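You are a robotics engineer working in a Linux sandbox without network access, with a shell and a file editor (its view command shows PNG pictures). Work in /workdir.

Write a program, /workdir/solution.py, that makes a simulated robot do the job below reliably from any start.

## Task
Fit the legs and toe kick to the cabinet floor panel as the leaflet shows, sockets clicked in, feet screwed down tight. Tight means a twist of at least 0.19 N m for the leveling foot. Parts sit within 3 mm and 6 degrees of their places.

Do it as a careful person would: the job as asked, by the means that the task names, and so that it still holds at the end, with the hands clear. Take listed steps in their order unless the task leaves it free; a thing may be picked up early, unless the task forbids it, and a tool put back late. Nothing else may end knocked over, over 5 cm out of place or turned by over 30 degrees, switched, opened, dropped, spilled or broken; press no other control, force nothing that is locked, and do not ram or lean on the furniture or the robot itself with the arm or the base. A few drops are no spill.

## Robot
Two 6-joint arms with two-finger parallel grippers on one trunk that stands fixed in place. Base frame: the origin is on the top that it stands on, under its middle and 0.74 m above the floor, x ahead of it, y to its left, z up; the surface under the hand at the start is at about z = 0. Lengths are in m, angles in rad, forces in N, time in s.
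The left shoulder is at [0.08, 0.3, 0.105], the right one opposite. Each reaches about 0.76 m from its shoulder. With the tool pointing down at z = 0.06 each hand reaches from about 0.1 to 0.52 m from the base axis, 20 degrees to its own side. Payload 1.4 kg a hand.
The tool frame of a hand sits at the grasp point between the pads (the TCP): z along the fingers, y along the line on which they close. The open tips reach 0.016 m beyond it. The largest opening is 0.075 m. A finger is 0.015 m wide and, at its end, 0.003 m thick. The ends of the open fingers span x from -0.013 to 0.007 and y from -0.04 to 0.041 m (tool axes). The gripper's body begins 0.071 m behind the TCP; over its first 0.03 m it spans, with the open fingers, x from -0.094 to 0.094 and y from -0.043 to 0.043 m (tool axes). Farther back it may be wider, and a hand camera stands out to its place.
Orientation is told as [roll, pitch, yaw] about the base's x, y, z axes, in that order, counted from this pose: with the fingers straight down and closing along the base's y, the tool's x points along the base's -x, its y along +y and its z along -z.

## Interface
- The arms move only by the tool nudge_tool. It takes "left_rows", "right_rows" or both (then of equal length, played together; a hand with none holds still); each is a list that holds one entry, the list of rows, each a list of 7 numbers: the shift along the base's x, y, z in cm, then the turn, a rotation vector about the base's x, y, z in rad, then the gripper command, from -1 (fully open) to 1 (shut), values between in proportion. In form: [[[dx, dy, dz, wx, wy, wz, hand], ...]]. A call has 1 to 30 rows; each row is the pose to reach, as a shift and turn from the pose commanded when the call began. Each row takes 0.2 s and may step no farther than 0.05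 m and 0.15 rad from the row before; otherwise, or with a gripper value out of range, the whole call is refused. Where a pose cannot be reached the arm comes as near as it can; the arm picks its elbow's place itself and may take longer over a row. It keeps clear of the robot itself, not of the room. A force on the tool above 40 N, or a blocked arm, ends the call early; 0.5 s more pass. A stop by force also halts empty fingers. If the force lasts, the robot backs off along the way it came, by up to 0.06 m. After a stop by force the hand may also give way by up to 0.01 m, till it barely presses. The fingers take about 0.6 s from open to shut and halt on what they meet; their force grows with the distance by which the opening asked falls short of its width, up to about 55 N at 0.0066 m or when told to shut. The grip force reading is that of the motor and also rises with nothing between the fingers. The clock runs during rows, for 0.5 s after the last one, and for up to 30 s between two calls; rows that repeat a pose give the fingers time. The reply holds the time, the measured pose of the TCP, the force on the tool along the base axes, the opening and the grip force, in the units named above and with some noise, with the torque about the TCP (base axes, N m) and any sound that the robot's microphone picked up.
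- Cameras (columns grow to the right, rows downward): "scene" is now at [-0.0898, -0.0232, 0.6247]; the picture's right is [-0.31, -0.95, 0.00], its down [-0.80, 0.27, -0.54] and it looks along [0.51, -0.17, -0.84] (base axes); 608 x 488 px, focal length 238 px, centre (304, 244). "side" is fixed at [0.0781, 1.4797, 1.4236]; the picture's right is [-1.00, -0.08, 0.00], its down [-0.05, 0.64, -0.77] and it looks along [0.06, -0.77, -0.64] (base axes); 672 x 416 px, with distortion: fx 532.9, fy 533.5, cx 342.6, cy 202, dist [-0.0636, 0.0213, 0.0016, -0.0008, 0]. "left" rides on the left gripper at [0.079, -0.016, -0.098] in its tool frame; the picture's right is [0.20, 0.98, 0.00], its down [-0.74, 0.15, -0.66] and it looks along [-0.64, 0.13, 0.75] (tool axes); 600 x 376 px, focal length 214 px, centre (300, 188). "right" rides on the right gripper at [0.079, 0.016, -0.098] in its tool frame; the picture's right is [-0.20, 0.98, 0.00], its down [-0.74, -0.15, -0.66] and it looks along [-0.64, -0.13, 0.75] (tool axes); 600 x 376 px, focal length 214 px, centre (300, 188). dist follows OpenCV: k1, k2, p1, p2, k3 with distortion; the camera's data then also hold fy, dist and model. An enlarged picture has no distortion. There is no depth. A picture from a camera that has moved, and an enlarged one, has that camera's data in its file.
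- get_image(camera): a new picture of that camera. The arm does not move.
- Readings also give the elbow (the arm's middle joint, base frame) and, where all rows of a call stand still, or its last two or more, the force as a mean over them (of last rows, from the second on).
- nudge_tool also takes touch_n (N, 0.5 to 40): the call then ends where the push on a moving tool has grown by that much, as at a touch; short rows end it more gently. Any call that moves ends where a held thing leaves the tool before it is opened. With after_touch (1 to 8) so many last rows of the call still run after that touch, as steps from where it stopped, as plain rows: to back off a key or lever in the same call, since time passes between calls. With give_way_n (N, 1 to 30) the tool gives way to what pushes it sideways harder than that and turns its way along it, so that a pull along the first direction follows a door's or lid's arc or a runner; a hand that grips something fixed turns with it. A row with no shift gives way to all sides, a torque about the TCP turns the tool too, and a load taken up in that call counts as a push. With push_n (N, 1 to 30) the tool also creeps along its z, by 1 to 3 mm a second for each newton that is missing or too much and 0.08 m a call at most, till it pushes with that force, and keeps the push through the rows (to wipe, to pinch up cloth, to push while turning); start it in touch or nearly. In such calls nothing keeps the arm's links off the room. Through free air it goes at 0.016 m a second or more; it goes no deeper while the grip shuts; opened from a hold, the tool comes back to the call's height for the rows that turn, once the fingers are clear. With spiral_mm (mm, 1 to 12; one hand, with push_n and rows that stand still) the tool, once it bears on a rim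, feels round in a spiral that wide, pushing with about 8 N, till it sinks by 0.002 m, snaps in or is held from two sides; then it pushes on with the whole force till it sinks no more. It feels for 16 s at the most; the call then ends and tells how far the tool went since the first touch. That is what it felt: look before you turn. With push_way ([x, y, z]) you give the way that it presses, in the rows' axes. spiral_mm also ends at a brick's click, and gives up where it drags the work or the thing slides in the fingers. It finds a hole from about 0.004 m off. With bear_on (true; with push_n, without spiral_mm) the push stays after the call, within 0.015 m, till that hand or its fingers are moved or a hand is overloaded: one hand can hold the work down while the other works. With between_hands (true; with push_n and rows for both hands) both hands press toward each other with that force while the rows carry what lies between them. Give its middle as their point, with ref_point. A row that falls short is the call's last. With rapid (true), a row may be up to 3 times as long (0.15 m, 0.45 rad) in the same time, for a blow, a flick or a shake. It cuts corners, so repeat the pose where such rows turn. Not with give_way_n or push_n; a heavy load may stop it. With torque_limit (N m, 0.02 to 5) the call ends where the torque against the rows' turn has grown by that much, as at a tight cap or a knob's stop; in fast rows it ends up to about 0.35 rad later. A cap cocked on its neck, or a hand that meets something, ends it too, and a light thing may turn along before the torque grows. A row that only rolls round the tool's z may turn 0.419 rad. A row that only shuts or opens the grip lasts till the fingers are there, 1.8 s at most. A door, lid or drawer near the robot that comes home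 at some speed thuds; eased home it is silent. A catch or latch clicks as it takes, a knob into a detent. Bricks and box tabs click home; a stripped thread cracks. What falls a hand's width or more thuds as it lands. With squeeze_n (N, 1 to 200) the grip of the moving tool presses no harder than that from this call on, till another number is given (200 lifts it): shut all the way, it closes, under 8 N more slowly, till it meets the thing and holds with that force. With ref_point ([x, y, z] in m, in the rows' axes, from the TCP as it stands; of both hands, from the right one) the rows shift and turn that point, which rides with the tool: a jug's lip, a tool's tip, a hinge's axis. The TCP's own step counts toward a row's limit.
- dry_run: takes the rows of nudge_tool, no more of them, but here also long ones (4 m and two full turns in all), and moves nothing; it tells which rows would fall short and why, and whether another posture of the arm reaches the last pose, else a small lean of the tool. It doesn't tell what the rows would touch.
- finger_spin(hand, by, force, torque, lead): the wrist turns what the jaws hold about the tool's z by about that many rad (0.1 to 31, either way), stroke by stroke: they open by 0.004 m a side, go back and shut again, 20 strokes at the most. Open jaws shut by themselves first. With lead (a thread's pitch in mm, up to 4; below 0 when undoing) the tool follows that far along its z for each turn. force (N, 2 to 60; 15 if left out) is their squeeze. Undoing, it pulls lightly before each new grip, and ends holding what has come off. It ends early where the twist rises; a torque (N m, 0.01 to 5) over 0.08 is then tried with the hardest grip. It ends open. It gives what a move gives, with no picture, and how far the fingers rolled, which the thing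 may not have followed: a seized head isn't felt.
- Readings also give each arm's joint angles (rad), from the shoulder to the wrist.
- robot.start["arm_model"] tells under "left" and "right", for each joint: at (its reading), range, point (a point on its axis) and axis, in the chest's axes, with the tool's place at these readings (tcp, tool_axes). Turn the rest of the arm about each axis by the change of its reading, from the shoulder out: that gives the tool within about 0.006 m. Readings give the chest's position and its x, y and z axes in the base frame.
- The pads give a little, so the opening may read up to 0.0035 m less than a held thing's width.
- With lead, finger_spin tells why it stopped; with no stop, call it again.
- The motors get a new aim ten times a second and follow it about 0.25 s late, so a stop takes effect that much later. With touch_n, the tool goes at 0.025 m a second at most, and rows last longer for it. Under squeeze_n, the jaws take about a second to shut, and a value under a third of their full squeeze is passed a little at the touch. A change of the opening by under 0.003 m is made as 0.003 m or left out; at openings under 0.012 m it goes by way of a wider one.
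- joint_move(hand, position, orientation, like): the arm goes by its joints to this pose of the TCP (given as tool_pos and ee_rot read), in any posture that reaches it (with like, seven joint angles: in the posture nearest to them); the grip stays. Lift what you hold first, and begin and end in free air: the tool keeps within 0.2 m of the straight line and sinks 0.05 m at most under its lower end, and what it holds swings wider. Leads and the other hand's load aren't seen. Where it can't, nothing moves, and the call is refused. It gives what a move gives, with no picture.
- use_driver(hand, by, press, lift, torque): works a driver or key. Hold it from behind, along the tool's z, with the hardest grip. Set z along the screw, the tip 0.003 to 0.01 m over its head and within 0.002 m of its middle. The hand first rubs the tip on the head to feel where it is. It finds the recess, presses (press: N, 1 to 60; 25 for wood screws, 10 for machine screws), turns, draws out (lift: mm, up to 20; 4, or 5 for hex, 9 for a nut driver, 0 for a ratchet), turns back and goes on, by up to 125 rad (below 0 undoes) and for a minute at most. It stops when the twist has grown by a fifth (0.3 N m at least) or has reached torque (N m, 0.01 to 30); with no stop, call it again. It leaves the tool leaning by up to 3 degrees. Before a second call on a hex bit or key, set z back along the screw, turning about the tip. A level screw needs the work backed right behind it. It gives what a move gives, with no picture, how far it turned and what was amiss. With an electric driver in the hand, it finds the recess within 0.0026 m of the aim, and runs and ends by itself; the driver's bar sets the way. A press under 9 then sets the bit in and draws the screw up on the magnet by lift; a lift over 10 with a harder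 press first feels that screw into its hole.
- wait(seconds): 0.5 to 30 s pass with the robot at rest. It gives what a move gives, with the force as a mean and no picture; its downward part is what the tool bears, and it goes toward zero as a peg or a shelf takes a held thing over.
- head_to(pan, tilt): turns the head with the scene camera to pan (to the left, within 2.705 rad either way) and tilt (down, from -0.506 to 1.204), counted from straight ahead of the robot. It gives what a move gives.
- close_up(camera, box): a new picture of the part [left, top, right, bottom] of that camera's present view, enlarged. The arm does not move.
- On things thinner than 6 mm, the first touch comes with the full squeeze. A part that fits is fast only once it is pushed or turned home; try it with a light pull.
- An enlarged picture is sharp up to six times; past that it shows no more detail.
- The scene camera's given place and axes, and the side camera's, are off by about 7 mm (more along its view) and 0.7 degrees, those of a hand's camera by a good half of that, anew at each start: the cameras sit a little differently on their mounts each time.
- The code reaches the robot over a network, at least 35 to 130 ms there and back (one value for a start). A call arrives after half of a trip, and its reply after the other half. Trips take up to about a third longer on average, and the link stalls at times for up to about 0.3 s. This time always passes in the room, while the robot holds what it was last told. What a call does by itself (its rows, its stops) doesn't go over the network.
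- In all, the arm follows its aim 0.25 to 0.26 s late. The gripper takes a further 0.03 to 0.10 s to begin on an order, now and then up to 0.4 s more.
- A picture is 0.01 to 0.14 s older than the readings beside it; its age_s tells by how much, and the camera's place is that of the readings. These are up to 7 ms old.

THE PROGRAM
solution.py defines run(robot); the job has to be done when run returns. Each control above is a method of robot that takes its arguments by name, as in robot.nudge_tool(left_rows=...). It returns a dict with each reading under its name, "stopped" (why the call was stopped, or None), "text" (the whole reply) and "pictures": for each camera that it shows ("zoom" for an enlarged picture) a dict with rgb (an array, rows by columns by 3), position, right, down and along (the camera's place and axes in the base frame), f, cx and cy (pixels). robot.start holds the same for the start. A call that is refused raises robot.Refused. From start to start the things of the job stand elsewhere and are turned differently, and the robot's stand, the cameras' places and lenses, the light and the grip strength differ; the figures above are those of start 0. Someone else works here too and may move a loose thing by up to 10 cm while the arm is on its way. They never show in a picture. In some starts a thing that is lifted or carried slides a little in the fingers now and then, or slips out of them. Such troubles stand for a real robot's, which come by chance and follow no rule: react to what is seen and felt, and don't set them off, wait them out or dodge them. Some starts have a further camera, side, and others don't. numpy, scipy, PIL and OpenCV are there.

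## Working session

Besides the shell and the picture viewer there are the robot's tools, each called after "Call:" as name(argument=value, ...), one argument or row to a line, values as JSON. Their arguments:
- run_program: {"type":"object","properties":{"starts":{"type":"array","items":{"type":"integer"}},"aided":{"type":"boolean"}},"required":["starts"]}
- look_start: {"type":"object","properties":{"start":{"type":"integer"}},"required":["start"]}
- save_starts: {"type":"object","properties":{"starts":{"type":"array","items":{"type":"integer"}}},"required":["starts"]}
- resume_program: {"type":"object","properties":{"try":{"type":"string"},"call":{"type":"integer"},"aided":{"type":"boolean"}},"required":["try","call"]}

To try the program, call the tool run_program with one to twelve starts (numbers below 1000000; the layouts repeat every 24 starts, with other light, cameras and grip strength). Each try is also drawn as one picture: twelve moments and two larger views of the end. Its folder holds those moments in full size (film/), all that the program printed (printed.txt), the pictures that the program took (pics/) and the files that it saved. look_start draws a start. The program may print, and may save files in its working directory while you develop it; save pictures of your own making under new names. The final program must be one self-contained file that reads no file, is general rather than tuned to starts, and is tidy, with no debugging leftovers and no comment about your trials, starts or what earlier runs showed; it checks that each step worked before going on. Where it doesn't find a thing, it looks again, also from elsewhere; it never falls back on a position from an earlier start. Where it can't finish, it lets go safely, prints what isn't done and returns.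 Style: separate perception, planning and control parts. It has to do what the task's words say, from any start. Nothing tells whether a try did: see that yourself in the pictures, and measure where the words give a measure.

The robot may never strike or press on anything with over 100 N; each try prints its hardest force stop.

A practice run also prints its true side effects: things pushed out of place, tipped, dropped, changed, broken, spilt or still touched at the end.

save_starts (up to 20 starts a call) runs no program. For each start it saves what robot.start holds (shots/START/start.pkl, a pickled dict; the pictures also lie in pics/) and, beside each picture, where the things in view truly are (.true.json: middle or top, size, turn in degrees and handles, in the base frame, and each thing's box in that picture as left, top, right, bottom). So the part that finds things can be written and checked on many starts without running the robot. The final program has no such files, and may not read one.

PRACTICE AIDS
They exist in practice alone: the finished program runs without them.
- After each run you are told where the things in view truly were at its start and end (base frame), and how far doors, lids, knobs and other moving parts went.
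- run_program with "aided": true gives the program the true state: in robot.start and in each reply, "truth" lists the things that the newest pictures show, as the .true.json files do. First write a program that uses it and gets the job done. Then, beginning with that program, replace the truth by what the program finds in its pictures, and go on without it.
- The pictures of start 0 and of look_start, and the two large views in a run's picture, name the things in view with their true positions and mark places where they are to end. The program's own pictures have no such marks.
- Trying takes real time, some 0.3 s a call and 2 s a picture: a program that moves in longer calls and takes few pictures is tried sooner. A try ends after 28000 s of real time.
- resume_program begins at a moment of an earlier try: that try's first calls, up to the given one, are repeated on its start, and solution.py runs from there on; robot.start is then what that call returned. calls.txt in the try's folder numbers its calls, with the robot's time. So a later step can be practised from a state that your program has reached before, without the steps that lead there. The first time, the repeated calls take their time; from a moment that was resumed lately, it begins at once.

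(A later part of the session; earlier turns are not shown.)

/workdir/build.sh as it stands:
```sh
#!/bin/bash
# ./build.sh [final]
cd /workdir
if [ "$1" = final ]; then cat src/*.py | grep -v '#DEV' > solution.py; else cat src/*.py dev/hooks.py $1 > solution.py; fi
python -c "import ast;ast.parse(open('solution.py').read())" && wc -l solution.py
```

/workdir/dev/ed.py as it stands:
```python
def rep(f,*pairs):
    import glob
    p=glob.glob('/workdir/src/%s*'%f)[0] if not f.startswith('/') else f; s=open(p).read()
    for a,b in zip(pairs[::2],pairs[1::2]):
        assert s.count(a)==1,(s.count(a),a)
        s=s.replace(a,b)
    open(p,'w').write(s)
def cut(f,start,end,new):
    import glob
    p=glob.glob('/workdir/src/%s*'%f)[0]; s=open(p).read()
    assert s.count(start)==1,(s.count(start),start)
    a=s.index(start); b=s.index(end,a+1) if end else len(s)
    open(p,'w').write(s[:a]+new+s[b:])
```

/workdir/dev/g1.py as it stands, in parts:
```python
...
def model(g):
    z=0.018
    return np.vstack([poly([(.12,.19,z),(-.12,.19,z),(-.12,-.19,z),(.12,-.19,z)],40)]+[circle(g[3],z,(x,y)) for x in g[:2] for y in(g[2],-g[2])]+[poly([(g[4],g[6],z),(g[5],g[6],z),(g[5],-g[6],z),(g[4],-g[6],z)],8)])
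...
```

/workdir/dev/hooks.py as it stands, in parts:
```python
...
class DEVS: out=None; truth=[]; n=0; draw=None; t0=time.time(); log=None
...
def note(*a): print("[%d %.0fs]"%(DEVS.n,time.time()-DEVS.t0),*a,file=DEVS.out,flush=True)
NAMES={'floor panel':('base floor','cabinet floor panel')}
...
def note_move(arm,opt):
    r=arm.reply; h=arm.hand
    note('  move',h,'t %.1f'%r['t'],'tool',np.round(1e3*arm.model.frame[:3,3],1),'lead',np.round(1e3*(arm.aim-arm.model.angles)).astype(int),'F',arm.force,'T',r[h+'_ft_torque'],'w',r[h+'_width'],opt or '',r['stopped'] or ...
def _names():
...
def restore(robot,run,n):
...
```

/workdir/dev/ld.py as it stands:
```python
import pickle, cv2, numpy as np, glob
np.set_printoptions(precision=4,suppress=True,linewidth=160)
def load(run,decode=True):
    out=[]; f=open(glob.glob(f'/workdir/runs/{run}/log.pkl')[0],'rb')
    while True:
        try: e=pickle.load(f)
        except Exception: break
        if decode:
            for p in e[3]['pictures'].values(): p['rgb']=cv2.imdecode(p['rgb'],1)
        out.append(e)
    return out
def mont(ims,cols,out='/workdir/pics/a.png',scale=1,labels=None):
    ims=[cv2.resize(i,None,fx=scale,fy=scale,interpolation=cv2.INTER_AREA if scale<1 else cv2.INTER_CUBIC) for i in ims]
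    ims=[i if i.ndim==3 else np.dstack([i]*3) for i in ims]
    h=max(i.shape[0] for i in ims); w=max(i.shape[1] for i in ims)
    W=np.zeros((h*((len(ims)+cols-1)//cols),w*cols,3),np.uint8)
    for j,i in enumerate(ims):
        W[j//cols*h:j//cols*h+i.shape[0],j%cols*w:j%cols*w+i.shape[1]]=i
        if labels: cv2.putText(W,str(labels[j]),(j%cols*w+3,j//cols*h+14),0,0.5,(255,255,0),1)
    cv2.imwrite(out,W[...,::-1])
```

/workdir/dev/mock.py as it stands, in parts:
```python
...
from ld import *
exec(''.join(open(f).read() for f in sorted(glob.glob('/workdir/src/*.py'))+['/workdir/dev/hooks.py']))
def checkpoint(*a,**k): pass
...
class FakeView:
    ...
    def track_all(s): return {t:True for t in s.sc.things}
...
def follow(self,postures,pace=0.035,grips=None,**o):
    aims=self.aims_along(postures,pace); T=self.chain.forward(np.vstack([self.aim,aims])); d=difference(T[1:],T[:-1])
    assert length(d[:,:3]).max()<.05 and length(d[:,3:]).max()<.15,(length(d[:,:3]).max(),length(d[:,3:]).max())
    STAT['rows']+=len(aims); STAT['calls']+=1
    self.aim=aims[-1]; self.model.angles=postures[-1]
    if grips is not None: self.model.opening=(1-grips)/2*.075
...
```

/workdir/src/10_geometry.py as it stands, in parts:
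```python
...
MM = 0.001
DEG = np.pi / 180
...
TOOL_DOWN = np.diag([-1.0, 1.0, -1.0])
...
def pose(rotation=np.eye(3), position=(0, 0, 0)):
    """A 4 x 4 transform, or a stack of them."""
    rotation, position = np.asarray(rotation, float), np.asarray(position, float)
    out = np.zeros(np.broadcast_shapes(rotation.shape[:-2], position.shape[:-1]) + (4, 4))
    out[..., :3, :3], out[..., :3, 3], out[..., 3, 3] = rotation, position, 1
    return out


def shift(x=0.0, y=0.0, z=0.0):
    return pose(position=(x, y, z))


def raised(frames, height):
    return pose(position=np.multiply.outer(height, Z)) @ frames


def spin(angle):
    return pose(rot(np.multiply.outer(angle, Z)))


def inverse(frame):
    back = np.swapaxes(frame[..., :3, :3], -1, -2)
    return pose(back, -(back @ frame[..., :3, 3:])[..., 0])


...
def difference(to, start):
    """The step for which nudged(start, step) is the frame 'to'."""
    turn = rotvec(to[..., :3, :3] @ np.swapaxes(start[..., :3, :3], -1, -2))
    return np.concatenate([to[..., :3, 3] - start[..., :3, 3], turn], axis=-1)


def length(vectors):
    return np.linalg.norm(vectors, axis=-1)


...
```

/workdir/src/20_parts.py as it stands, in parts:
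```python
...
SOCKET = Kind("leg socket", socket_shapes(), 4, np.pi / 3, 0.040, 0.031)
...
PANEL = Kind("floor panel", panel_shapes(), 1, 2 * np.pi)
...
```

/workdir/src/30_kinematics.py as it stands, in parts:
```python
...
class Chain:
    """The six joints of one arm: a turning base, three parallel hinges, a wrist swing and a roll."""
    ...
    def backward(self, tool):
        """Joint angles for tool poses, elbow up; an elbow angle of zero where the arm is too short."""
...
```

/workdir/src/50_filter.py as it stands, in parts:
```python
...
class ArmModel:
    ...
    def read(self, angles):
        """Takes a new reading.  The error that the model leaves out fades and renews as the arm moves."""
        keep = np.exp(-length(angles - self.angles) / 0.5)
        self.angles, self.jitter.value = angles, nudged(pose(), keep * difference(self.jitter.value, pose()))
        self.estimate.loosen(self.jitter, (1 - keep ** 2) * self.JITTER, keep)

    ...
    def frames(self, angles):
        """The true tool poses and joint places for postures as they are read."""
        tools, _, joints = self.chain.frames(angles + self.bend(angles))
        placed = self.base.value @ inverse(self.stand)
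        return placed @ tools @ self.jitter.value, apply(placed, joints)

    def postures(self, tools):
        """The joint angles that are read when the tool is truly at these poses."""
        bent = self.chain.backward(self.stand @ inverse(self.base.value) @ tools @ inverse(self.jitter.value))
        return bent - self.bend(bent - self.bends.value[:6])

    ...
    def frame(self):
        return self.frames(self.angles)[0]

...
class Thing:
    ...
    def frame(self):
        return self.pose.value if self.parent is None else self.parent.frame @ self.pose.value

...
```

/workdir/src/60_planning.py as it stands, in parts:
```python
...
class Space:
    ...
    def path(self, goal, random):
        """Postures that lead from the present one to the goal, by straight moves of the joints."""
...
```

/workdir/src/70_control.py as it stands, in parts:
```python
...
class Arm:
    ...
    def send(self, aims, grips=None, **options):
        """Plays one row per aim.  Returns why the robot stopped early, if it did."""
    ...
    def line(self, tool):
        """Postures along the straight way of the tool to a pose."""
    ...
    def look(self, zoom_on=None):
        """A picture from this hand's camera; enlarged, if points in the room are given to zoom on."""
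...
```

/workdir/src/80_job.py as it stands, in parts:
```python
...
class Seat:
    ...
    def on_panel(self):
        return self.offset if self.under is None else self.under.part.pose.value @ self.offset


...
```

```bash
cd /workdir; grep -n -iE 'click|sound|heard' runs/012_start1/out.txt | cut -c1-20,280-500; cat >> dev/hooks.py <<'E'
def wrench(arm):
    h=arm.hand; W=np.r_[arm.reply[h+'_contact_force'],arm.reply[h+'_ft_torque']]
    tool,axes,joints=arm.chain.frames(arm.model.angles); J=np.c_[np.cross(axes,tool[:3,3]-joints),axes]
    return J@W
def true_near(kind,p):
    ts=[t for t in DEVS.truth if t['name'] in NAMES.get(kind.name,(kind.name,))]
    return min(ts,key=lambda t:length(np.array(t['centre'])-p)) if ts else None
E
python - <<'E'
import sys; sys.path.insert(0,'/workdir/dev')
from ed import *
rep('/workdir/dev/hooks.py',"opt or '',r['stopped'] or '',","opt or '',('STOP '+r['stopped'][11:75]) if r['stopped'] else '',")
E
cat > dev/x.py <<'E'
def run(robot):
    job,m=restore(robot,'012_start1',50); arm,seat,turn=m['arm'],m['seat'],m['turn']; thing=arm.load; panel=job.scene.panel
    def rel(): return 1e3*difference(thing.frame,panel.frame@seat.on_panel@turn)
    def go(T):
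        q=arm.model.postures(T); arm.send(np.linspace(arm.aim,q,5)[1:]); note('      rel',rel(),'tau',wrench(arm))
    T0=arm.model.frame
    for d in (10,16,22,28,34,40,46,52,60,40,20,14): go(raised(T0,-d*MM))
    arm.look().track_all(); note(true_near(SOCKET,thing.frame[:3,3]))
    T1=arm.model.frame
    for d in (4,8,12,16,20,0): go(raised(T1,d*MM))
    note(true_near(PANEL,T1[:3,3]))
    T1=raised(T1,-.012)
    for s in ((6,0),(-6,0),(0,6),(0,-6),(0,0)): go(shift(*np.multiply(s,MM))@T1)
    c=shift(*thing.frame[:3,3])
    for a in (3,6,10,0): go(c@spin(a*DEG)@inverse(c)@T1)
    arm.look().track_all(); note(true_near(SOCKET,thing.frame[:3,3]),true_near(PANEL,T1[:3,3]))
E
./build.sh dev/x.py; head -3 runs/012_start1/calls.txt | cut -c1-150;  sed -n 49,52p runs/012_start1/calls.txt | cut -c1-150
```

```text
225:[53 97s]   move w's line, as far along as the tool got heard: snap
295:[91 147s]   moves on the row's line, as far along as the tool got heard: snap
350:[122 190s]   mov the row's line, as far along as the tool got heard: snap
1780 solution.py
1 3.2 s nudge_tool
2 3.3 s get_image
3 13.4 s nudge_tool
49 78.8 s nudge_tool
50 79.6 s nudge_tool
51 80.7 s nudge_tool
52 82.9 s nudge_tool
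```

Call:
resume_program(
  try="012_start1",
  call=50,
  aided=true,
)

```text
start 1: the program ran to its end; ended at 117 s after 29 calls; force stops 0; side effects: base socket2 is still touched; picture: runs/013_start1/film.png
truly, at the start (base frame, m): leg post middle [0.21, -0.425, 0.057], turned -90.0 degrees; leg post middle [0.28, -0.425, 0.057], turned -90.0 degrees; leg post middle [0.35, -0.425, 0.057], turned -90.0 degrees; leg post middle [0.42, -0.425, 0.057], turned -90.0 degrees; kick board clip middle [0.399, 0.171, 0.015], turned -74.0 degrees; kick board clip middle [0.392, 0.279, 0.015], turned -89.0 degrees; toe kick board middle [0.365, 0.08, 0.042], turned 0.0 degrees; leg socket middle [0.149, 0.159, 0.019], turned -90.0 degrees; leveling foot middle [0.113, -0.508, 0.02], turned -76.0 degrees; leg socket middle [0.195, 0.249, 0.019], turned -96.0 degrees; leveling foot middle [0.109, -0.594, 0.02], turned -56.0 degrees; leg socket middle [0.285, 0.158, 0.019], turned -79.0 degrees; leveling foot middle [0.378, -0.549, 0.02], turned -77.0 degrees; leg socket middle [0.289, 0.273, 0.019], turned -31.0 degrees; leveling foot middle [0.264, -0.51, 0.02], turned -72.0 degrees; screw box middle [0.358, -0.891, 0.238], turned -86.0 degrees
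truly, at the end (base frame, m): leg post middle [0.21, -0.425, 0.057], turned -90.0 degrees; leg post middle [0.28, -0.425, 0.057], turned -90.0 degrees; leg post middle [0.35, -0.425, 0.057], turned -90.0 degrees; leg post middle [0.42, -0.425, 0.057], turned -90.0 degrees; kick board clip middle [0.399, 0.171, 0.015], turned -74.0 degrees; kick board clip middle [0.392, 0.279, 0.015], turned -89.0 degrees; toe kick board middle [0.365, 0.08, 0.042], turned 0.0 degrees; leg socket middle [0.149, 0.159, 0.019], turned -90.0 degrees; leveling foot middle [0.113, -0.508, 0.02], turned -76.0 degrees; leg socket middle [0.195, 0.249, 0.019], turned -96.0 degrees; leveling foot middle [0.109, -0.594, 0.02], turned -56.0 degrees; leg socket middle [0.354, -0.034, 0.032], turned -88.0 degrees; leveling foot middle [0.378, -0.549, 0.02], turned -77.0 degrees; leg socket middle [0.289, 0.273, 0.019], turned -31.0 degrees; leveling foot middle [0.264, -0.51, 0.02], turned -72.0 degrees; cabinet floor panel middle [0.299, -0.169, 0.009], turned -90.0 degrees
```

```bash
cd /workdir; grep -v track runs/013_start1/out.txt | sed 's/tool \[[^]]*\]//; s/move left//' | cut -c1-250
```

```text
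[51 2s]    t 81.0  lead [  3   2  16 -14  -1   2] F [ 2.4 -2.   2.1] T [0.1, 0.04, -0.03] w 0.0389  
[51 2s]       rel [ 2.53  0.77  8.96 -3.7  -3.54  3.12] tau [-0.19 -0.95 -1.29 -0.66 -0.09  0.12]
[52 4s]    t 82.4  lead [  2   7  21 -24  -1   1] F [ 3.3 -2.2  4.1] T [0.21, 0.03, 0.0] w 0.0389  
[52 4s]       rel [ 1.85  0.88  6.26 -3.62 -3.53  3.08] tau [-0.47 -1.78 -1.99 -0.83 -0.07  0.2 ]
[53 6s]    t 83.7  lead [  3  16  27 -35  -1   3] F [ 3.6 -1.5  5.3] T [0.26, 0.02, -0.03] w 0.0389  
[53 6s]       rel [ 1.85  1.26  5.27 -6.36 -6.49  1.71] tau [-0.75 -2.25 -2.24 -0.78  0.    0.17]
[54 8s]    t 85.1  lead [  4  18  41 -53   9   3] F [ 5.1 -2.9  7.4] T [0.3, 0.06, -0.01] w 0.0389  
[54 8s]       rel [  1.21   0.31   4.46 -12.87   0.37   3.32] tau [-0.87 -3.2  -3.29 -1.23 -0.16  0.29]
[55 10s]    t 86.5  lead [  7  35  30 -49  16   2] F [ 2.9 -0.8  8.7] T [0.34, 0.03, 0.02] w 0.0389  
[55 10s]       rel [  0.81   0.15   3.07 -24.44  -2.32   6.73] tau [-0.77 -3.58 -2.86 -0.58 -0.2   0.19]
[56 12s]    t 87.8  lead [  9  38  46 -70  20   5] F [ 4.5 -0.2 11.8] T [0.34, 0.04, 0.03] w 0.0389  
[56 12s]       rel [  0.77   0.15   2.57 -27.08   1.35   5.44] tau [-1.5  -4.93 -3.91 -0.83 -0.21  0.25]
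[57 14s]    t 89.2  lead [ 15  46  51 -81  32   8] F [ 4.  -0.1 14.6] T [0.34, 0.09, -0.02] w 0.0389  
[57 14s]       rel [  0.87   0.14   1.99 -37.73   7.01   7.61] tau [-1.31 -6.05 -4.52 -0.75 -0.52  0.2 ]
[58 15s]    t 90.6  lead [ 16  58  52 -89  35   8] F [ 4.2  2.2 18.7] T [0.41, 0.05, 0.03] w 0.0389  
[58 15s]       rel [  0.87   0.15   1.2  -42.65   4.11   8.53] tau [-2.1  -7.69 -5.28 -0.56 -0.47  0.21]
[59 17s]    t 91.9  lead [  19   71   58 -105   41    9] F [ 4.4  2.6 18. ] T [0.41, 0.14, 0.04] w 0.0389  
[59 17s]       rel [  0.82   0.17   0.32 -49.76   5.68  10.  ] tau [-2.29 -7.32 -5.01 -0.46 -0.42  0.24]
[60 19s]    t 93.3  lead [ 19  49  16 -41  41   9] F [-2.4  6.1  7.7] T [-0.05, 0.17, -0.03] w 0.0389  
[60 19s]       rel [  1.     0.37   1.23 -49.77   5.68   9.99] tau [-0.95 -2.83 -0.43  1.21 -0.28 -0.21]
[61 21s]    t 94.7  lead [  9  27 -16   8  21   4] F [-8.4  7.8 -1.9] T [-0.27, -0.03, 0.01] w 0.0389  
[61 21s]       rel [  0.68   0.53   2.72 -29.62  -1.56   5.97] tau [ 0.55  1.22  3.42  2.45  0.   -0.51]
[62 22s]    t 96.0  lead [ 7  9 -6  3 18  2] F [-7.7  7.1 -3.8] T [-0.3, -0.01, -0.01] w 0.0389  
[62 22s]       rel [  0.48   0.34   3.23 -19.05   7.35   6.56] tau [ 0.54  1.97  3.62  2.26  0.11 -0.49]
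[63 23s] {'name': 'leg socket', 'centre': [0.356, -0.035, 0.032], 'size': [0.054, 0.054, 0.038], 'yaw': -90.0, 'tilt': 1, 'foot_top_z': [0.012, 0.051]}
[64 25s]    t 97.8  lead [ 2 -5 -8 10  1  1] F [-1.9  1.7 -3. ] T [-0.17, 0.04, -0.01] w 0.0389  
[64 25s]       rel [  0.98   0.49   3.85 -20.32   9.53   6.3 ] tau [ 0.15  1.33  1.41  0.56  0.07 -0.13]
[65 27s]    t 99.2  lead [  3  -5 -20  23   1   2] F [-4.7  3.4 -5.5] T [-0.29, 0.0, 0.01] w 0.0389  
[65 27s]       rel [  1.03   1.3    4.37 -19.88  10.38   7.13] tau [ 0.58  2.44  2.83  1.24  0.11 -0.27]
[66 28s]    t 100.6  lead [  3 -12 -24  27   0   1] F [-5.1  3.3 -6.3] T [-0.3, -0.06, 0.02] w 0.0389  
[66 28s]       rel [  0.83   1.67   4.58 -15.28  14.63   8.06] tau [ 0.73  2.74  3.05  1.25  0.15 -0.29]
[67 30s]    t 101.9  lead [  2 -19 -23  23   0   0] F [-5.1  2.9 -8.4] T [-0.29, 0.0, 0.03] w 0.0389  
[67 30s]       rel [-0.18  2.08  6.11 -9.24 21.48  8.49] tau [ 0.84  3.65  3.57  1.27  0.23 -0.25]
[68 31s]    t 103.3  lead [  0 -19 -24  22  -2  -4] F [-6.   4.2 -8.8] T [-0.25, -0.04, -0.03] w 0.0389  
[68 31s]       rel [-0.91  2.2   9.52 -5.08 22.65  9.94] tau [ 0.83  3.86  4.04  1.61  0.37 -0.38]
[69 33s]    t 104.7  lead [  3  -9  20 -27  -1  -2] F [ 0.2 -0.4  0.3] T [0.11, 0.0, 0.03] w 0.0389  
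[69 33s]       rel [-0.04  2.19  4.52 -9.03 19.26  9.75] tau [ 0.02 -0.08 -0.12 -0.03  0.04  0.06]
[69 33s] {'name': 'cabinet floor panel', 'centre': [0.299, -0.169, 0.009], 'size': [0.38, 0.24, 0.018], 'yaw': -90.0, 'tilt': 0, 'foot_top_z': [0.0, 0.018]}
[70 34s]    t 106.0  lead [ -1  20  17 -51   1  -8] F [ 1.2 -1.3  5. ] T [0.36, -0.02, 0.1] w 0.0389  
[70 34s]       rel [  1.03   3.08   3.94 -12.22  19.78  11.93] tau [-0.12 -1.99 -1.58 -0.27 -0.11  0.2 ]
[71 36s]    t 107.4  lead [  9  12  28 -28   1   7] F [ 4.8 -1.8  6. ] T [0.2, 0.13, -0.07] w 0.0389  
[71 36s]       rel [ -1.33   0.97   3.6  -29.08  -2.11   6.73] tau [-1.03 -2.55 -2.71 -1.01 -0.1   0.2 ]
[72 38s]    t 108.8  lead [ -4  16  20 -22   3 -11] F [ 1.4 -2.8  4.3] T [0.33, 0.01, 0.08] w 0.0389  
[72 38s]       rel [  0.66   3.04   3.45 -30.5   -0.39  11.58] tau [ 0.27 -1.74 -1.72 -0.53 -0.25  0.22]
[73 39s]    t 110.1  lead [ 11  32  -6 -28   3   9] F [-5.4  8.1  1.2] T [-0.23, -0.12, 0.03] w 0.0389  
[73 39s]       rel [ -1.3    0.82   3.41 -22.93   9.13   7.43] tau [-0.57 -0.25  1.95  1.86  0.21 -0.39]
[74 41s]    t 111.5  lead [  3  19  15 -33   4   0] F [0.7 0.  4. ] T [0.25, 0.03, 0.0] w 0.0389  
[74 41s]       rel [ -0.76   1.45   3.53 -24.77   7.87   7.79] tau [-0.24 -1.53 -1.04 -0.02 -0.05  0.06]
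[75 42s]    t 112.9  lead [  3   9  32 -44   5  39] F [ 8.6 -3.8  5.7] T [0.31, 0.08, -0.37] w 0.0389  
[75 42s]       rel [ -0.9    1.17   3.72 -26.85   5.39  22.27] tau [-1.43 -2.62 -3.73 -1.93  0.18  0.09]
[76 44s]    t 114.2  lead [  5  12  24 -35   9  49] F [ 5.  -0.6  4.7] T [0.19, 0.06, -0.37] w 0.0389  
[76 44s]       rel [ -0.91   1.26   3.32 -32.62   3.04  66.87] tau [-1.15 -2.04 -2.29 -0.93  0.18 -0.12]
[77 46s]    t 115.6  lead [  7  16  18 -30  14  52] F [-0.2  2.9  4.5] T [-0.07, -0.09, -0.35] w 0.0389  
[77 46s]       rel [ -1.16   1.39   3.21 -37.37   3.71 134.71] tau [-0.43 -1.9  -0.82  0.19 -0.04 -0.42]
[78 47s]    t 117.0  lead [  4  28  -1 -22   7 -29] F [-5.6  4.1  2.6] T [0.08, -0.03, 0.36] w 0.0389  
[78 47s]       rel [ -1.07   1.77   3.28 -26.54  12.97  37.86] tau [ 0.33 -0.69  1.2   1.55 -0.18  0.05]
[79 48s] {'name': 'leg socket', 'centre': [0.354, -0.034, 0.032], 'size': [0.054, 0.054, 0.038], 'yaw': -88.0, 'tilt': 2, 'foot_top_z': [0.011, 0.052]} {'name': 'cabinet floor panel', 'centre': [0.299, -0.169, 0.009], 'size': [0.38, 0.24, 0.018], 'ya
```

```bash
cd /workdir; grep checkpoint runs/012_start1/out.txt | grep arm; cat > dev/x.py <<'E'
def run(robot):
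    job,m=restore(robot,'012_start1',179); arm,seat,turn=m['arm'],m['seat'],m['turn']; thing=arm.load; panel=job.scene.panel
    def rel(): note('      rel',1e3*difference(thing.frame,panel.frame@seat.on_panel@turn),true_near(thing.kind,thing.frame[:3,3]))
    arm.follow(arm.line(raised(arm.model.frame,-.006)),.004); rel()
    arm.send(np.array([arm.aim]*3),push_n=12,spiral_mm=4,push_way=[0,0,-1]); rel(); note(arm.reply['text'][-400:])
    arm.look().track_all(); rel()
    arm.follow(arm.line(raised(arm.model.frame,-.03)),.005,touch_n=15); rel()
    arm.send(np.array([arm.aim]*2)); rel()
    arm.send(np.array([arm.aim]*15),push_n=20,push_way=[0,0,-1]); rel(); note(arm.reply['text'][-400:])
    arm.follow(arm.line(raised(arm.model.frame,-.005)),.005,touch_n=1); rel()
    arm.follow(arm.line(raised(arm.model.frame,.01)),.005,touch_n=3); rel()
    arm.send(np.array([arm.aim]*2)); rel()
    arm.look().track_all(); rel()
E
./build.sh dev/x.py; awk '/CARRY/{c++} c==5' runs/012_start1/out.txt | grep -E 'move|track (kick|floor)' | tail -22| sed 's/T \[.*//' | cut -c1-150;  awk '/CARRY/{c++} c==6' runs/012_start1/out.txt | grep -E 'spin|track kick' | cut -c1-150
```

```text
[50 88s] checkpoint 50 ['arm', 'seat', 'turn']
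[88 139s] checkpoint 88 ['arm', 'seat', 'turn']
[119 181s] checkpoint 119 ['arm', 'seat', 'turn']
[149 224s] checkpoint 149 ['arm', 'seat', 'turn']
[179 261s] checkpoint 179 ['arm', 'seat', 'turn']
1777 solution.py
[168 250s]     track floor panel q 0.81 n 186 s 22.3 d 0.24 [ 303 -168    0] True err [ 4.6  1.2 -0. ] yaw 0.2 tilt 0/0.3
[168 250s]     track kick board clip q 0.75 n 111 s 0.3 d 0.14 [363 -37  70] True err [ 5.7  0.5 -0.6] yaw 0.2 tilt 1/0.6
[169 251s]     track floor panel q 0.86 n 89 s 0.7 d 0.24 [ 305 -170    1] True err [ 6.9 -0.7  0.8] yaw 0.4 tilt 0/0.0
[169 251s]     track kick board clip q 0.78 n 112 s 1.0 d 0.14 [362 -37  71] True err [5.4 0.3 0.1] yaw 0.3 tilt 1/0.5
[170 253s]   move left t 222.4 tool [357.  -33.1  68. ] lead [  4 -28  15 -13  -9   6] F [ 8.3 -8.6  3.8] 
[171 254s]   move left t 223.2 tool [358.3 -31.6  67.7] lead [ -1 -25   8  -9 -10   4] F [-1.2  1.9 -3.8] 
[172 255s]   move left t 224.0 tool [357.2 -33.   69.9] lead [  1 -24  -4   5 -10   4] F [ 1.3 -0.9 -1.8] 
[173 255s]   move left t 224.8 tool [358.9 -31.8  69.8] lead [  1 -24  15 -14  -8   4] F [ 4.  -5.6  2.3] 
[174 256s]     track floor panel q 0.80 n 165 s 29.2 d 0.23 [ 306 -169    2] True err [8.  0.4 2.1] yaw 0.5 tilt 0/0.1
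[174 256s]     track kick board clip q 0.72 n 112 s 0.5 d 0.14 [359 -33  46] True err [5.9 0.4 0. ] yaw 0.5 tilt 1/1.3
[175 257s]     track kick board clip q 0.78 n 112 s 0.4 d 0.14 [359 -33  46] True err [5.3 0.4 0.2] yaw 0.4 tilt 1/1.3
[176 258s]   move left t 226.1 tool [357.3 -32.8  69.2] lead [ -1 -21   9  -9 -10   4] F [ 5.8 -6.6  1.6] 
[177 259s]   move left t 226.8 tool [357.1 -32.   71.5] lead [ -3 -20  -4   1  -9   4] F [-2.   1.6 -2.9] 
[178 260s]   move left t 227.8 tool [356.6 -32.1  71.2] lead [ -4 -11  -1  -5  -9   4] F [-1.  -0.7 -1.3] 
[179 261s]   move left t 228.6 tool [358.7 -33.7  77.1] lead [-3 -9  0  6 -8  3] F [ 1.1 -0.4 -0.7] 
[180 262s]   move left t 229.7 tool [358.1 -34.1  74.6] lead [  -4   33  242 -265  -10    3] F [ 6.3 -5.9  1.7] 
[181 265s]   move left t 232.0 tool [356.7 -31.5  71.4] lead [   5   78  163 -207    4    3] F [-2.4  2.8 -0.2] 
[182 271s]   move left t 235.6 tool [355.2 -29.8  69.1] lead [   2   90  149 -199    1    1] F [ 0.4 -2.   2.1] 
[183 273s]   move left t 236.7 tool [355.7 -30.   69.1] lead [ 1  0 -1  3  0  1] F [0.1 0.8 0.8] 
[184 274s]   move left t 238.1 tool [359.  -33.2 112.1] lead [  1  11 -19  37   0   1] F [-5.4  5.  -3.7] 
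[185 274s]     track floor panel q 0.76 n 217 s 7.5 d 0.25 [ 304 -168    0] True err [6.5 0.8 0.3] yaw 0.4 tilt 0/0.2
[185 274s]     track kick board clip q 0.35 n 125 s 13.6 d 0.19 [358 -33  23] False err [  6.4  -0.1 -23.3] yaw 1.3 tilt 1/0.8
[188 280s]     track kick board clip q 0.52 n 180 s 4.4 d 0.19 [388 170   0] True err [ -4.2 -13.8  -0.2] yaw -79.7 tilt 0/0.2
[189 281s]     track kick board clip q 0.49 n 180 s 0.4 d 0.19 [389 169   0] True err [ -3.5 -14.3  -0.3] yaw -79.7 tilt 0/0.2
[191 282s]     track kick board clip q 0.53 n 172 s 1.2 d 0.16 [390 170   0] True err [ -3.1 -14.   -0.4] yaw -79.6 tilt 0/0.2
```

Call:
resume_program(
  try="012_start1",
  call=179,
  aided=true,
)

```text
start 1: the program ran to its end; ended at 258 s after 10 calls; force stops 0; side effects: base clip1 is still touched; picture: runs/014_start1/film.png
truly, at the start (base frame, m): leg post middle [0.21, -0.425, 0.057], turned -90.0 degrees; leg post middle [0.28, -0.425, 0.057], turned -90.0 degrees; leg post middle [0.35, -0.425, 0.057], turned -90.0 degrees; leg post middle [0.42, -0.425, 0.057], turned -90.0 degrees; kick board clip middle [0.399, 0.171, 0.015], turned -74.0 degrees; kick board clip middle [0.392, 0.279, 0.015], turned -89.0 degrees; toe kick board middle [0.365, 0.08, 0.042], turned 0.0 degrees; leg socket middle [0.149, 0.159, 0.019], turned -90.0 degrees; leveling foot middle [0.113, -0.508, 0.02], turned -76.0 degrees; leg socket middle [0.195, 0.249, 0.019], turned -96.0 degrees; leveling foot middle [0.109, -0.594, 0.02], turned -56.0 degrees; leg socket middle [0.285, 0.158, 0.019], turned -79.0 degrees; leveling foot middle [0.378, -0.549, 0.02], turned -77.0 degrees; leg socket middle [0.289, 0.273, 0.019], turned -31.0 degrees;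 leveling foot middle [0.264, -0.51, 0.02], turned -72.0 degrees; screw box middle [0.358, -0.891, 0.238], turned -86.0 degrees
truly, at the end (base frame, m): leg post middle [0.21, -0.425, 0.057], turned -90.0 degrees; leg post middle [0.28, -0.425, 0.057], turned -90.0 degrees; leg post middle [0.35, -0.425, 0.057], turned -90.0 degrees; leg post middle [0.42, -0.425, 0.057], turned -90.0 degrees; kick board clip middle [0.399, 0.171, 0.015], turned -74.0 degrees; kick board clip middle [0.369, -0.036, 0.039], turned -95.0 degrees; toe kick board middle [0.365, 0.08, 0.042], turned 0.0 degrees; leg socket middle [0.352, -0.304, 0.027], turned 150.0 degrees; leveling foot middle [0.113, -0.508, 0.02], turned -76.0 degrees; leg socket middle [0.224, -0.305, 0.03], turned 148.0 degrees; leveling foot middle [0.109, -0.594, 0.02], turned -56.0 degrees; leg socket middle [0.354, -0.034, 0.027], turned -90.0 degrees; leveling foot middle [0.378, -0.549, 0.02], turned -77.0 degrees; leg socket middle [0.224, -0.034, 0.027], turned -90.0 degrees; leveling foot middle [0.264, -0.51, 0.02], turned -72.0 degrees; cabinet floor panel middle [0.298, -0.169, 0.009], turned -90.0 degrees
```

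```bash
cd /workdir; cat > show.sh <<'E'
#!/bin/bash
grep -vE "${2:-track}" runs/$1/out.txt | sed "s/'name': //; s/'size': \[[^]]*\], //; s/move left/L/; s/move right/R/; s/'foot_top_z'/z/; s/the force on the tool changed by as m.*asked//;s/  */ /g" | cut -c1-${3:-260}
E
chmod +x show.sh; ./show.sh 014_start1 'track|^(left|right|chest|head)' 600
```

```text
[180 1s] L t 229.6 tool [359. -34.1 73. ] lead [ -4 -14 23 -20 -9 1] F [ 2.8 -3.8 2. ] T [0.1, 0.02, -0.01] w 0.0476 
[180 1s] rel [ 1.9 -0.84 27.23 -3.43 -7.51 3.58] {'kick board clip', 'centre': [0.369, -0.036, 0.066], 'yaw': -90.0, 'tilt': 1, z: [0.05, 0.082]}
[181 40s] L t 247.4 tool [359.1 -33.9 67.7] lead [ -1 80 -158 156 2 14] F [-2. 2.3 10.4] T [0.21, 0.04, 0.06] w 0.0473 {'push_n': 12, 'spiral_mm': 4, 'push_way': [0, 0, -1]} the left tool went since the first touch: [0.0009, -0.0006, -0.0008]
[181 40s] rel [ 3.08 -2.22 22.08 -69.68 -56.78 -9.67] {'kick board clip', 'centre': [0.37, -0.037, 0.061], 'yaw': -92.0, 'tilt': 2, z: [0.045, 0.077]}
[181 40s] _gripper_force: 0.1
the left tool went since the first touch: [0.0009, -0.0006, -0.0008]
[182 41s] rel [ 3.96 -3.11 23.82 -72.96 -56.42 -9.21] {'kick board clip', 'centre': [0.37, -0.037, 0.061], 'yaw': -92.0, 'tilt': 2, z: [0.045, 0.077]}
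[183 46s] L t 250.1 tool [357.8 -32.4 70.9] lead [ -1 117 -39 14 -3 7] F [-0.4 -0.9 1.2] T [0.12, 0.08, -0.03] w 0.0476 {'touch_n': 15} STOP row 6 (left hand): the force on the tool changed by as much as w
[183 46s] rel [ 3.35 -2.2 25.62 -129.08 -114.41 -3.62] {'kick board clip', 'centre': [0.369, -0.036, 0.061], 'yaw': -94.0, 'tilt': 5, z: [0.042, 0.079]}
[184 48s] L t 251.1 tool [357.8 -32.4 70.9] lead [0 0 0 0 0 0] F [-0.1 0.2 2. ] T [0.1, 0.05, -0.02] w 0.0476 
[184 48s] rel [ 3.35 -2.2 25.62 -129.08 -114.41 -3.62] {'kick board clip', 'centre': [0.369, -0.036, 0.06], 'yaw': -94.0, 'tilt': 5, z: [0.042, 0.079]}
[185 55s] L t 254.6 tool [358.1 -32.8 48. ] lead [ 0 13 -116 134 3 2] F [-1.8 1.3 17.3] T [0.15, -0.11, 0.01] w 0.0476 {'push_n': 20, 'push_way': [0, 0, -1]} 
[185 55s] rel [ 4. -3.06 2.89 -152.61 -133.34 -6.58] {'kick board clip', 'centre': [0.369, -0.036, 0.04], 'yaw': -95.0, 'tilt': 4, z: [0.022, 0.058]}
[185 55s] 25]
[186 57s] L t 255.5 tool [357.5 -32.3 48.8] lead [ -1 18 24 -31 1 3] F [ 0.6 -0.1 0.2] T [0.12, 0.04, 0.0] w 0.0476 {'touch_n': 1} STOP row 1 (left hand): the force on the tool changed by as much as w
[186 57s] rel [ 3.5 -2.55 3.69 -151.06 -134.09 -8. ] {'kick board clip', 'centre': [0.369, -0.036, 0.039], 'yaw': -95.0, 'tilt': 4, z: [0.021, 0.057]}
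[187 58s] L t 256.5 tool [357.8 -32.1 48.9] lead [ 0 -18 -39 46 0 0] F [-0.7 0.9 -0.7] T [-0.09, -0.09, -0.03] w 0.0476 {'touch_n': 3} STOP row 1 (left hand): the force on the tool changed by as much as w
[187 58s] rel [ 3.8 -2.34 3.79 -151.01 -134.17 -7.01] {'kick board clip', 'centre': [0.369, -0.036, 0.039], 'yaw': -95.0, 'tilt': 4, z: [0.021, 0.057]}
[188 60s] L t 257.4 tool [357.4 -32.5 48.9] lead [-1 0 0 0 0 0] F [-1.2 2.4 -0.3] T [-0.09, -0.07, 0.0] w 0.0476 
[188 60s] rel [ 3.4 -2.74 3.78 -151.05 -134.09 -8. ] {'kick board clip', 'centre': [0.369, -0.036, 0.039], 'yaw': -95.0, 'tilt': 4, z: [0.021, 0.057]}
[189 61s] rel [ 2.67 -2.32 2.72 -150.08 -132.71 -5.92] {'kick board clip', 'centre': [0.369, -0.036, 0.039], 'yaw': -95.0, 'tilt': 4, z: [0.021, 0.057]}
```

```bash
cd /workdir/dev; cat > k1.py <<'E'
import sys,glob,pickle
from ld import *
exec(''.join(open(f).read() for f in sorted(glob.glob('/workdir/src/[1-3]*.py'))))
def series(run,h):
    L=load(run,False); st=L[0][3]; ch=Chain(st['arm_model'][h],st['chest position']); out=[]
    for n,name,kw,r,dt in L[1:]:
        if name=='nudge_tool' and h+'_rows' in kw:
            T=pose(Rotation.from_euler('xyz',r[h+'_ee_rot']).as_matrix()@TOOL_DOWN,r[h+'_tool_pos']); q=ch.backward(T)
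            tool,axes,joints=ch.frames(q); J=np.c_[np.cross(axes,tool[:3,3]-joints),axes]
            out.append(dict(n=n,q=q,J=J,W=np.r_[r[h+'_contact_force'],r[h+'_ft_torque']],row=np.array(kw[h+'_rows'][0][-1]),r=r,kw=kw,joints=joints,T=T))
    return ch,out
if __name__=='__main__':
    ch,S=series('013_start1','left'); s=S[8]; print(s['n'],s['J'],s['joints'],s['T'][:3,3],s['W'],s['q'],s['r']['left_joint angles'],sep='\n')
    lead=np.array([19,71,58,-105,41,9])*1e-3
    print('W from K', np.linalg.solve(s['J'],-np.array([80,80,80,10,10,10])*lead), np.linalg.solve(s['J'],-np.array([80,80,80,40,10,10])*lead))
    print(np.linalg.solve(s['J'],-np.array([80,80,80,5,5,5])*lead))
E
python k1.py
```

```text
59
[[-0.3386 -0.2938 -0.      0.      0.     -1.    ]
 [-0.0437  0.0355 -0.4215  0.6298  0.7767  0.    ]
 [-0.2125  0.1723 -0.2714  0.6298  0.7767  0.    ]
 [-0.1756  0.1424 -0.0237  0.6298  0.7767  0.    ]
 [ 0.1006  0.1156 -0.0777  0.7749 -0.6283  0.0685]
 [ 0.0386 -0.021   0.0012  0.0831  0.2088  0.9744]]
[[0.06   0.2999 0.0642]
 [0.0755 0.2873 0.1051]
 [0.1921 0.1928 0.3224]
 [0.3845 0.0368 0.2749]
 [0.419  0.0087 0.2037]
 [0.3855 0.0262 0.1666]]
[ 0.3539 -0.0387  0.0488]
[ 4.4   2.6  18.    0.41  0.14  0.04]
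[0.6813 0.6043 1.396  1.0727 1.3545 1.7589]
[0.681, 0.606, 0.0, 1.395, 1.073, 1.354, 1.758]
W from K [10.6532 -2.3913 21.0931  2.7801  2.5876 -1.3842] [17.9102 -5.7539 32.3216  6.5277  6.2039 -2.8532]
[ 9.3543 -1.9411 19.2216  2.3287  1.8445 -1.0767]
```

```bash
cd /workdir && ls && wc -l src/*.py dev/*.py && cat build.sh
```

```text
build.sh
dev
mont.py
pics
runs
shots
show.sh
solution.py
src
start0
tab.py
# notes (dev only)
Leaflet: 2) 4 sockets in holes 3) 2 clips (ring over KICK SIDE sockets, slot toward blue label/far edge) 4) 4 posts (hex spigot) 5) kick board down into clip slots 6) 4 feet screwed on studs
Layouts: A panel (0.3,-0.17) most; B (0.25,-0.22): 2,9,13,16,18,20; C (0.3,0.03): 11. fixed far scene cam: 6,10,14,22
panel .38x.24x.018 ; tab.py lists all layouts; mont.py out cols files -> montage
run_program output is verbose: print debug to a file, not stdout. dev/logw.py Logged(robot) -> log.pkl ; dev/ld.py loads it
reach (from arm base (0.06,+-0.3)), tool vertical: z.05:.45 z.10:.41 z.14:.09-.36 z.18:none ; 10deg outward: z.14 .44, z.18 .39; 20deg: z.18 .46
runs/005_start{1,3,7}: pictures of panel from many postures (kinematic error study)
panel frame (x toward kick side): holes x=-0.075,+0.055 y=+-0.135 r=.0173 ; blue label x .099-.119 y +-.1
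kin error model that fits to .4mm/.1deg: base pose 6 (sd 8mm,1deg) + joint offsets (wrist ~2.5deg, others .7deg) + cam mount (4mm,.4deg) + small sag (dev/g3.py)
TCP is 0.044 off the roll joint axis (tool +x); body x in [-.094,0], camera on +x side. Plan: joint EKF (arm calib + part poses) w/ edge fitting, hand cams only; analytic IK + grasp search + regrasp for handover
   214 src/10_geometry.py
   149 src/20_parts.py
    79 src/30_kinematics.py
   256 src/40_vision.py
   177 src/50_filter.py
   248 src/55_scene.py
   139 src/60_planning.py
   123 src/65_grips.py
   113 src/70_control.py
   201 src/80_job.py
    10 dev/cal1.py
    43 dev/e1.py
    60 dev/e2.py
    31 dev/e3.py
    44 dev/e4.py
    13 dev/ed.py
    16 dev/g1.py
    28 dev/g2.py
    25 dev/g3.py
    60 dev/g4.py
    11 dev/g5.py
    34 dev/g6.py
    21 dev/g7.py
    53 dev/g8.py
    65 dev/hooks.py
    16 dev/k1.py
    39 dev/kin.py
    20 dev/ld.py
    12 dev/logw.py
    49 dev/mock.py
    14 dev/replay.py
    17 dev/t0.py
     4 dev/v.py
    31 dev/vis0.py
    13 dev/x.py
  2428 total
#!/bin/bash
# ./build.sh [final]
cd /workdir
if [ "$1" = final ]; then cat src/*.py | grep -v '#DEV' > solution.py; else cat src/*.py dev/hooks.py $1 > solution.py; fi
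python -c "import ast;ast.parse(open('solution.py').read())" && wc -l solution.py
```

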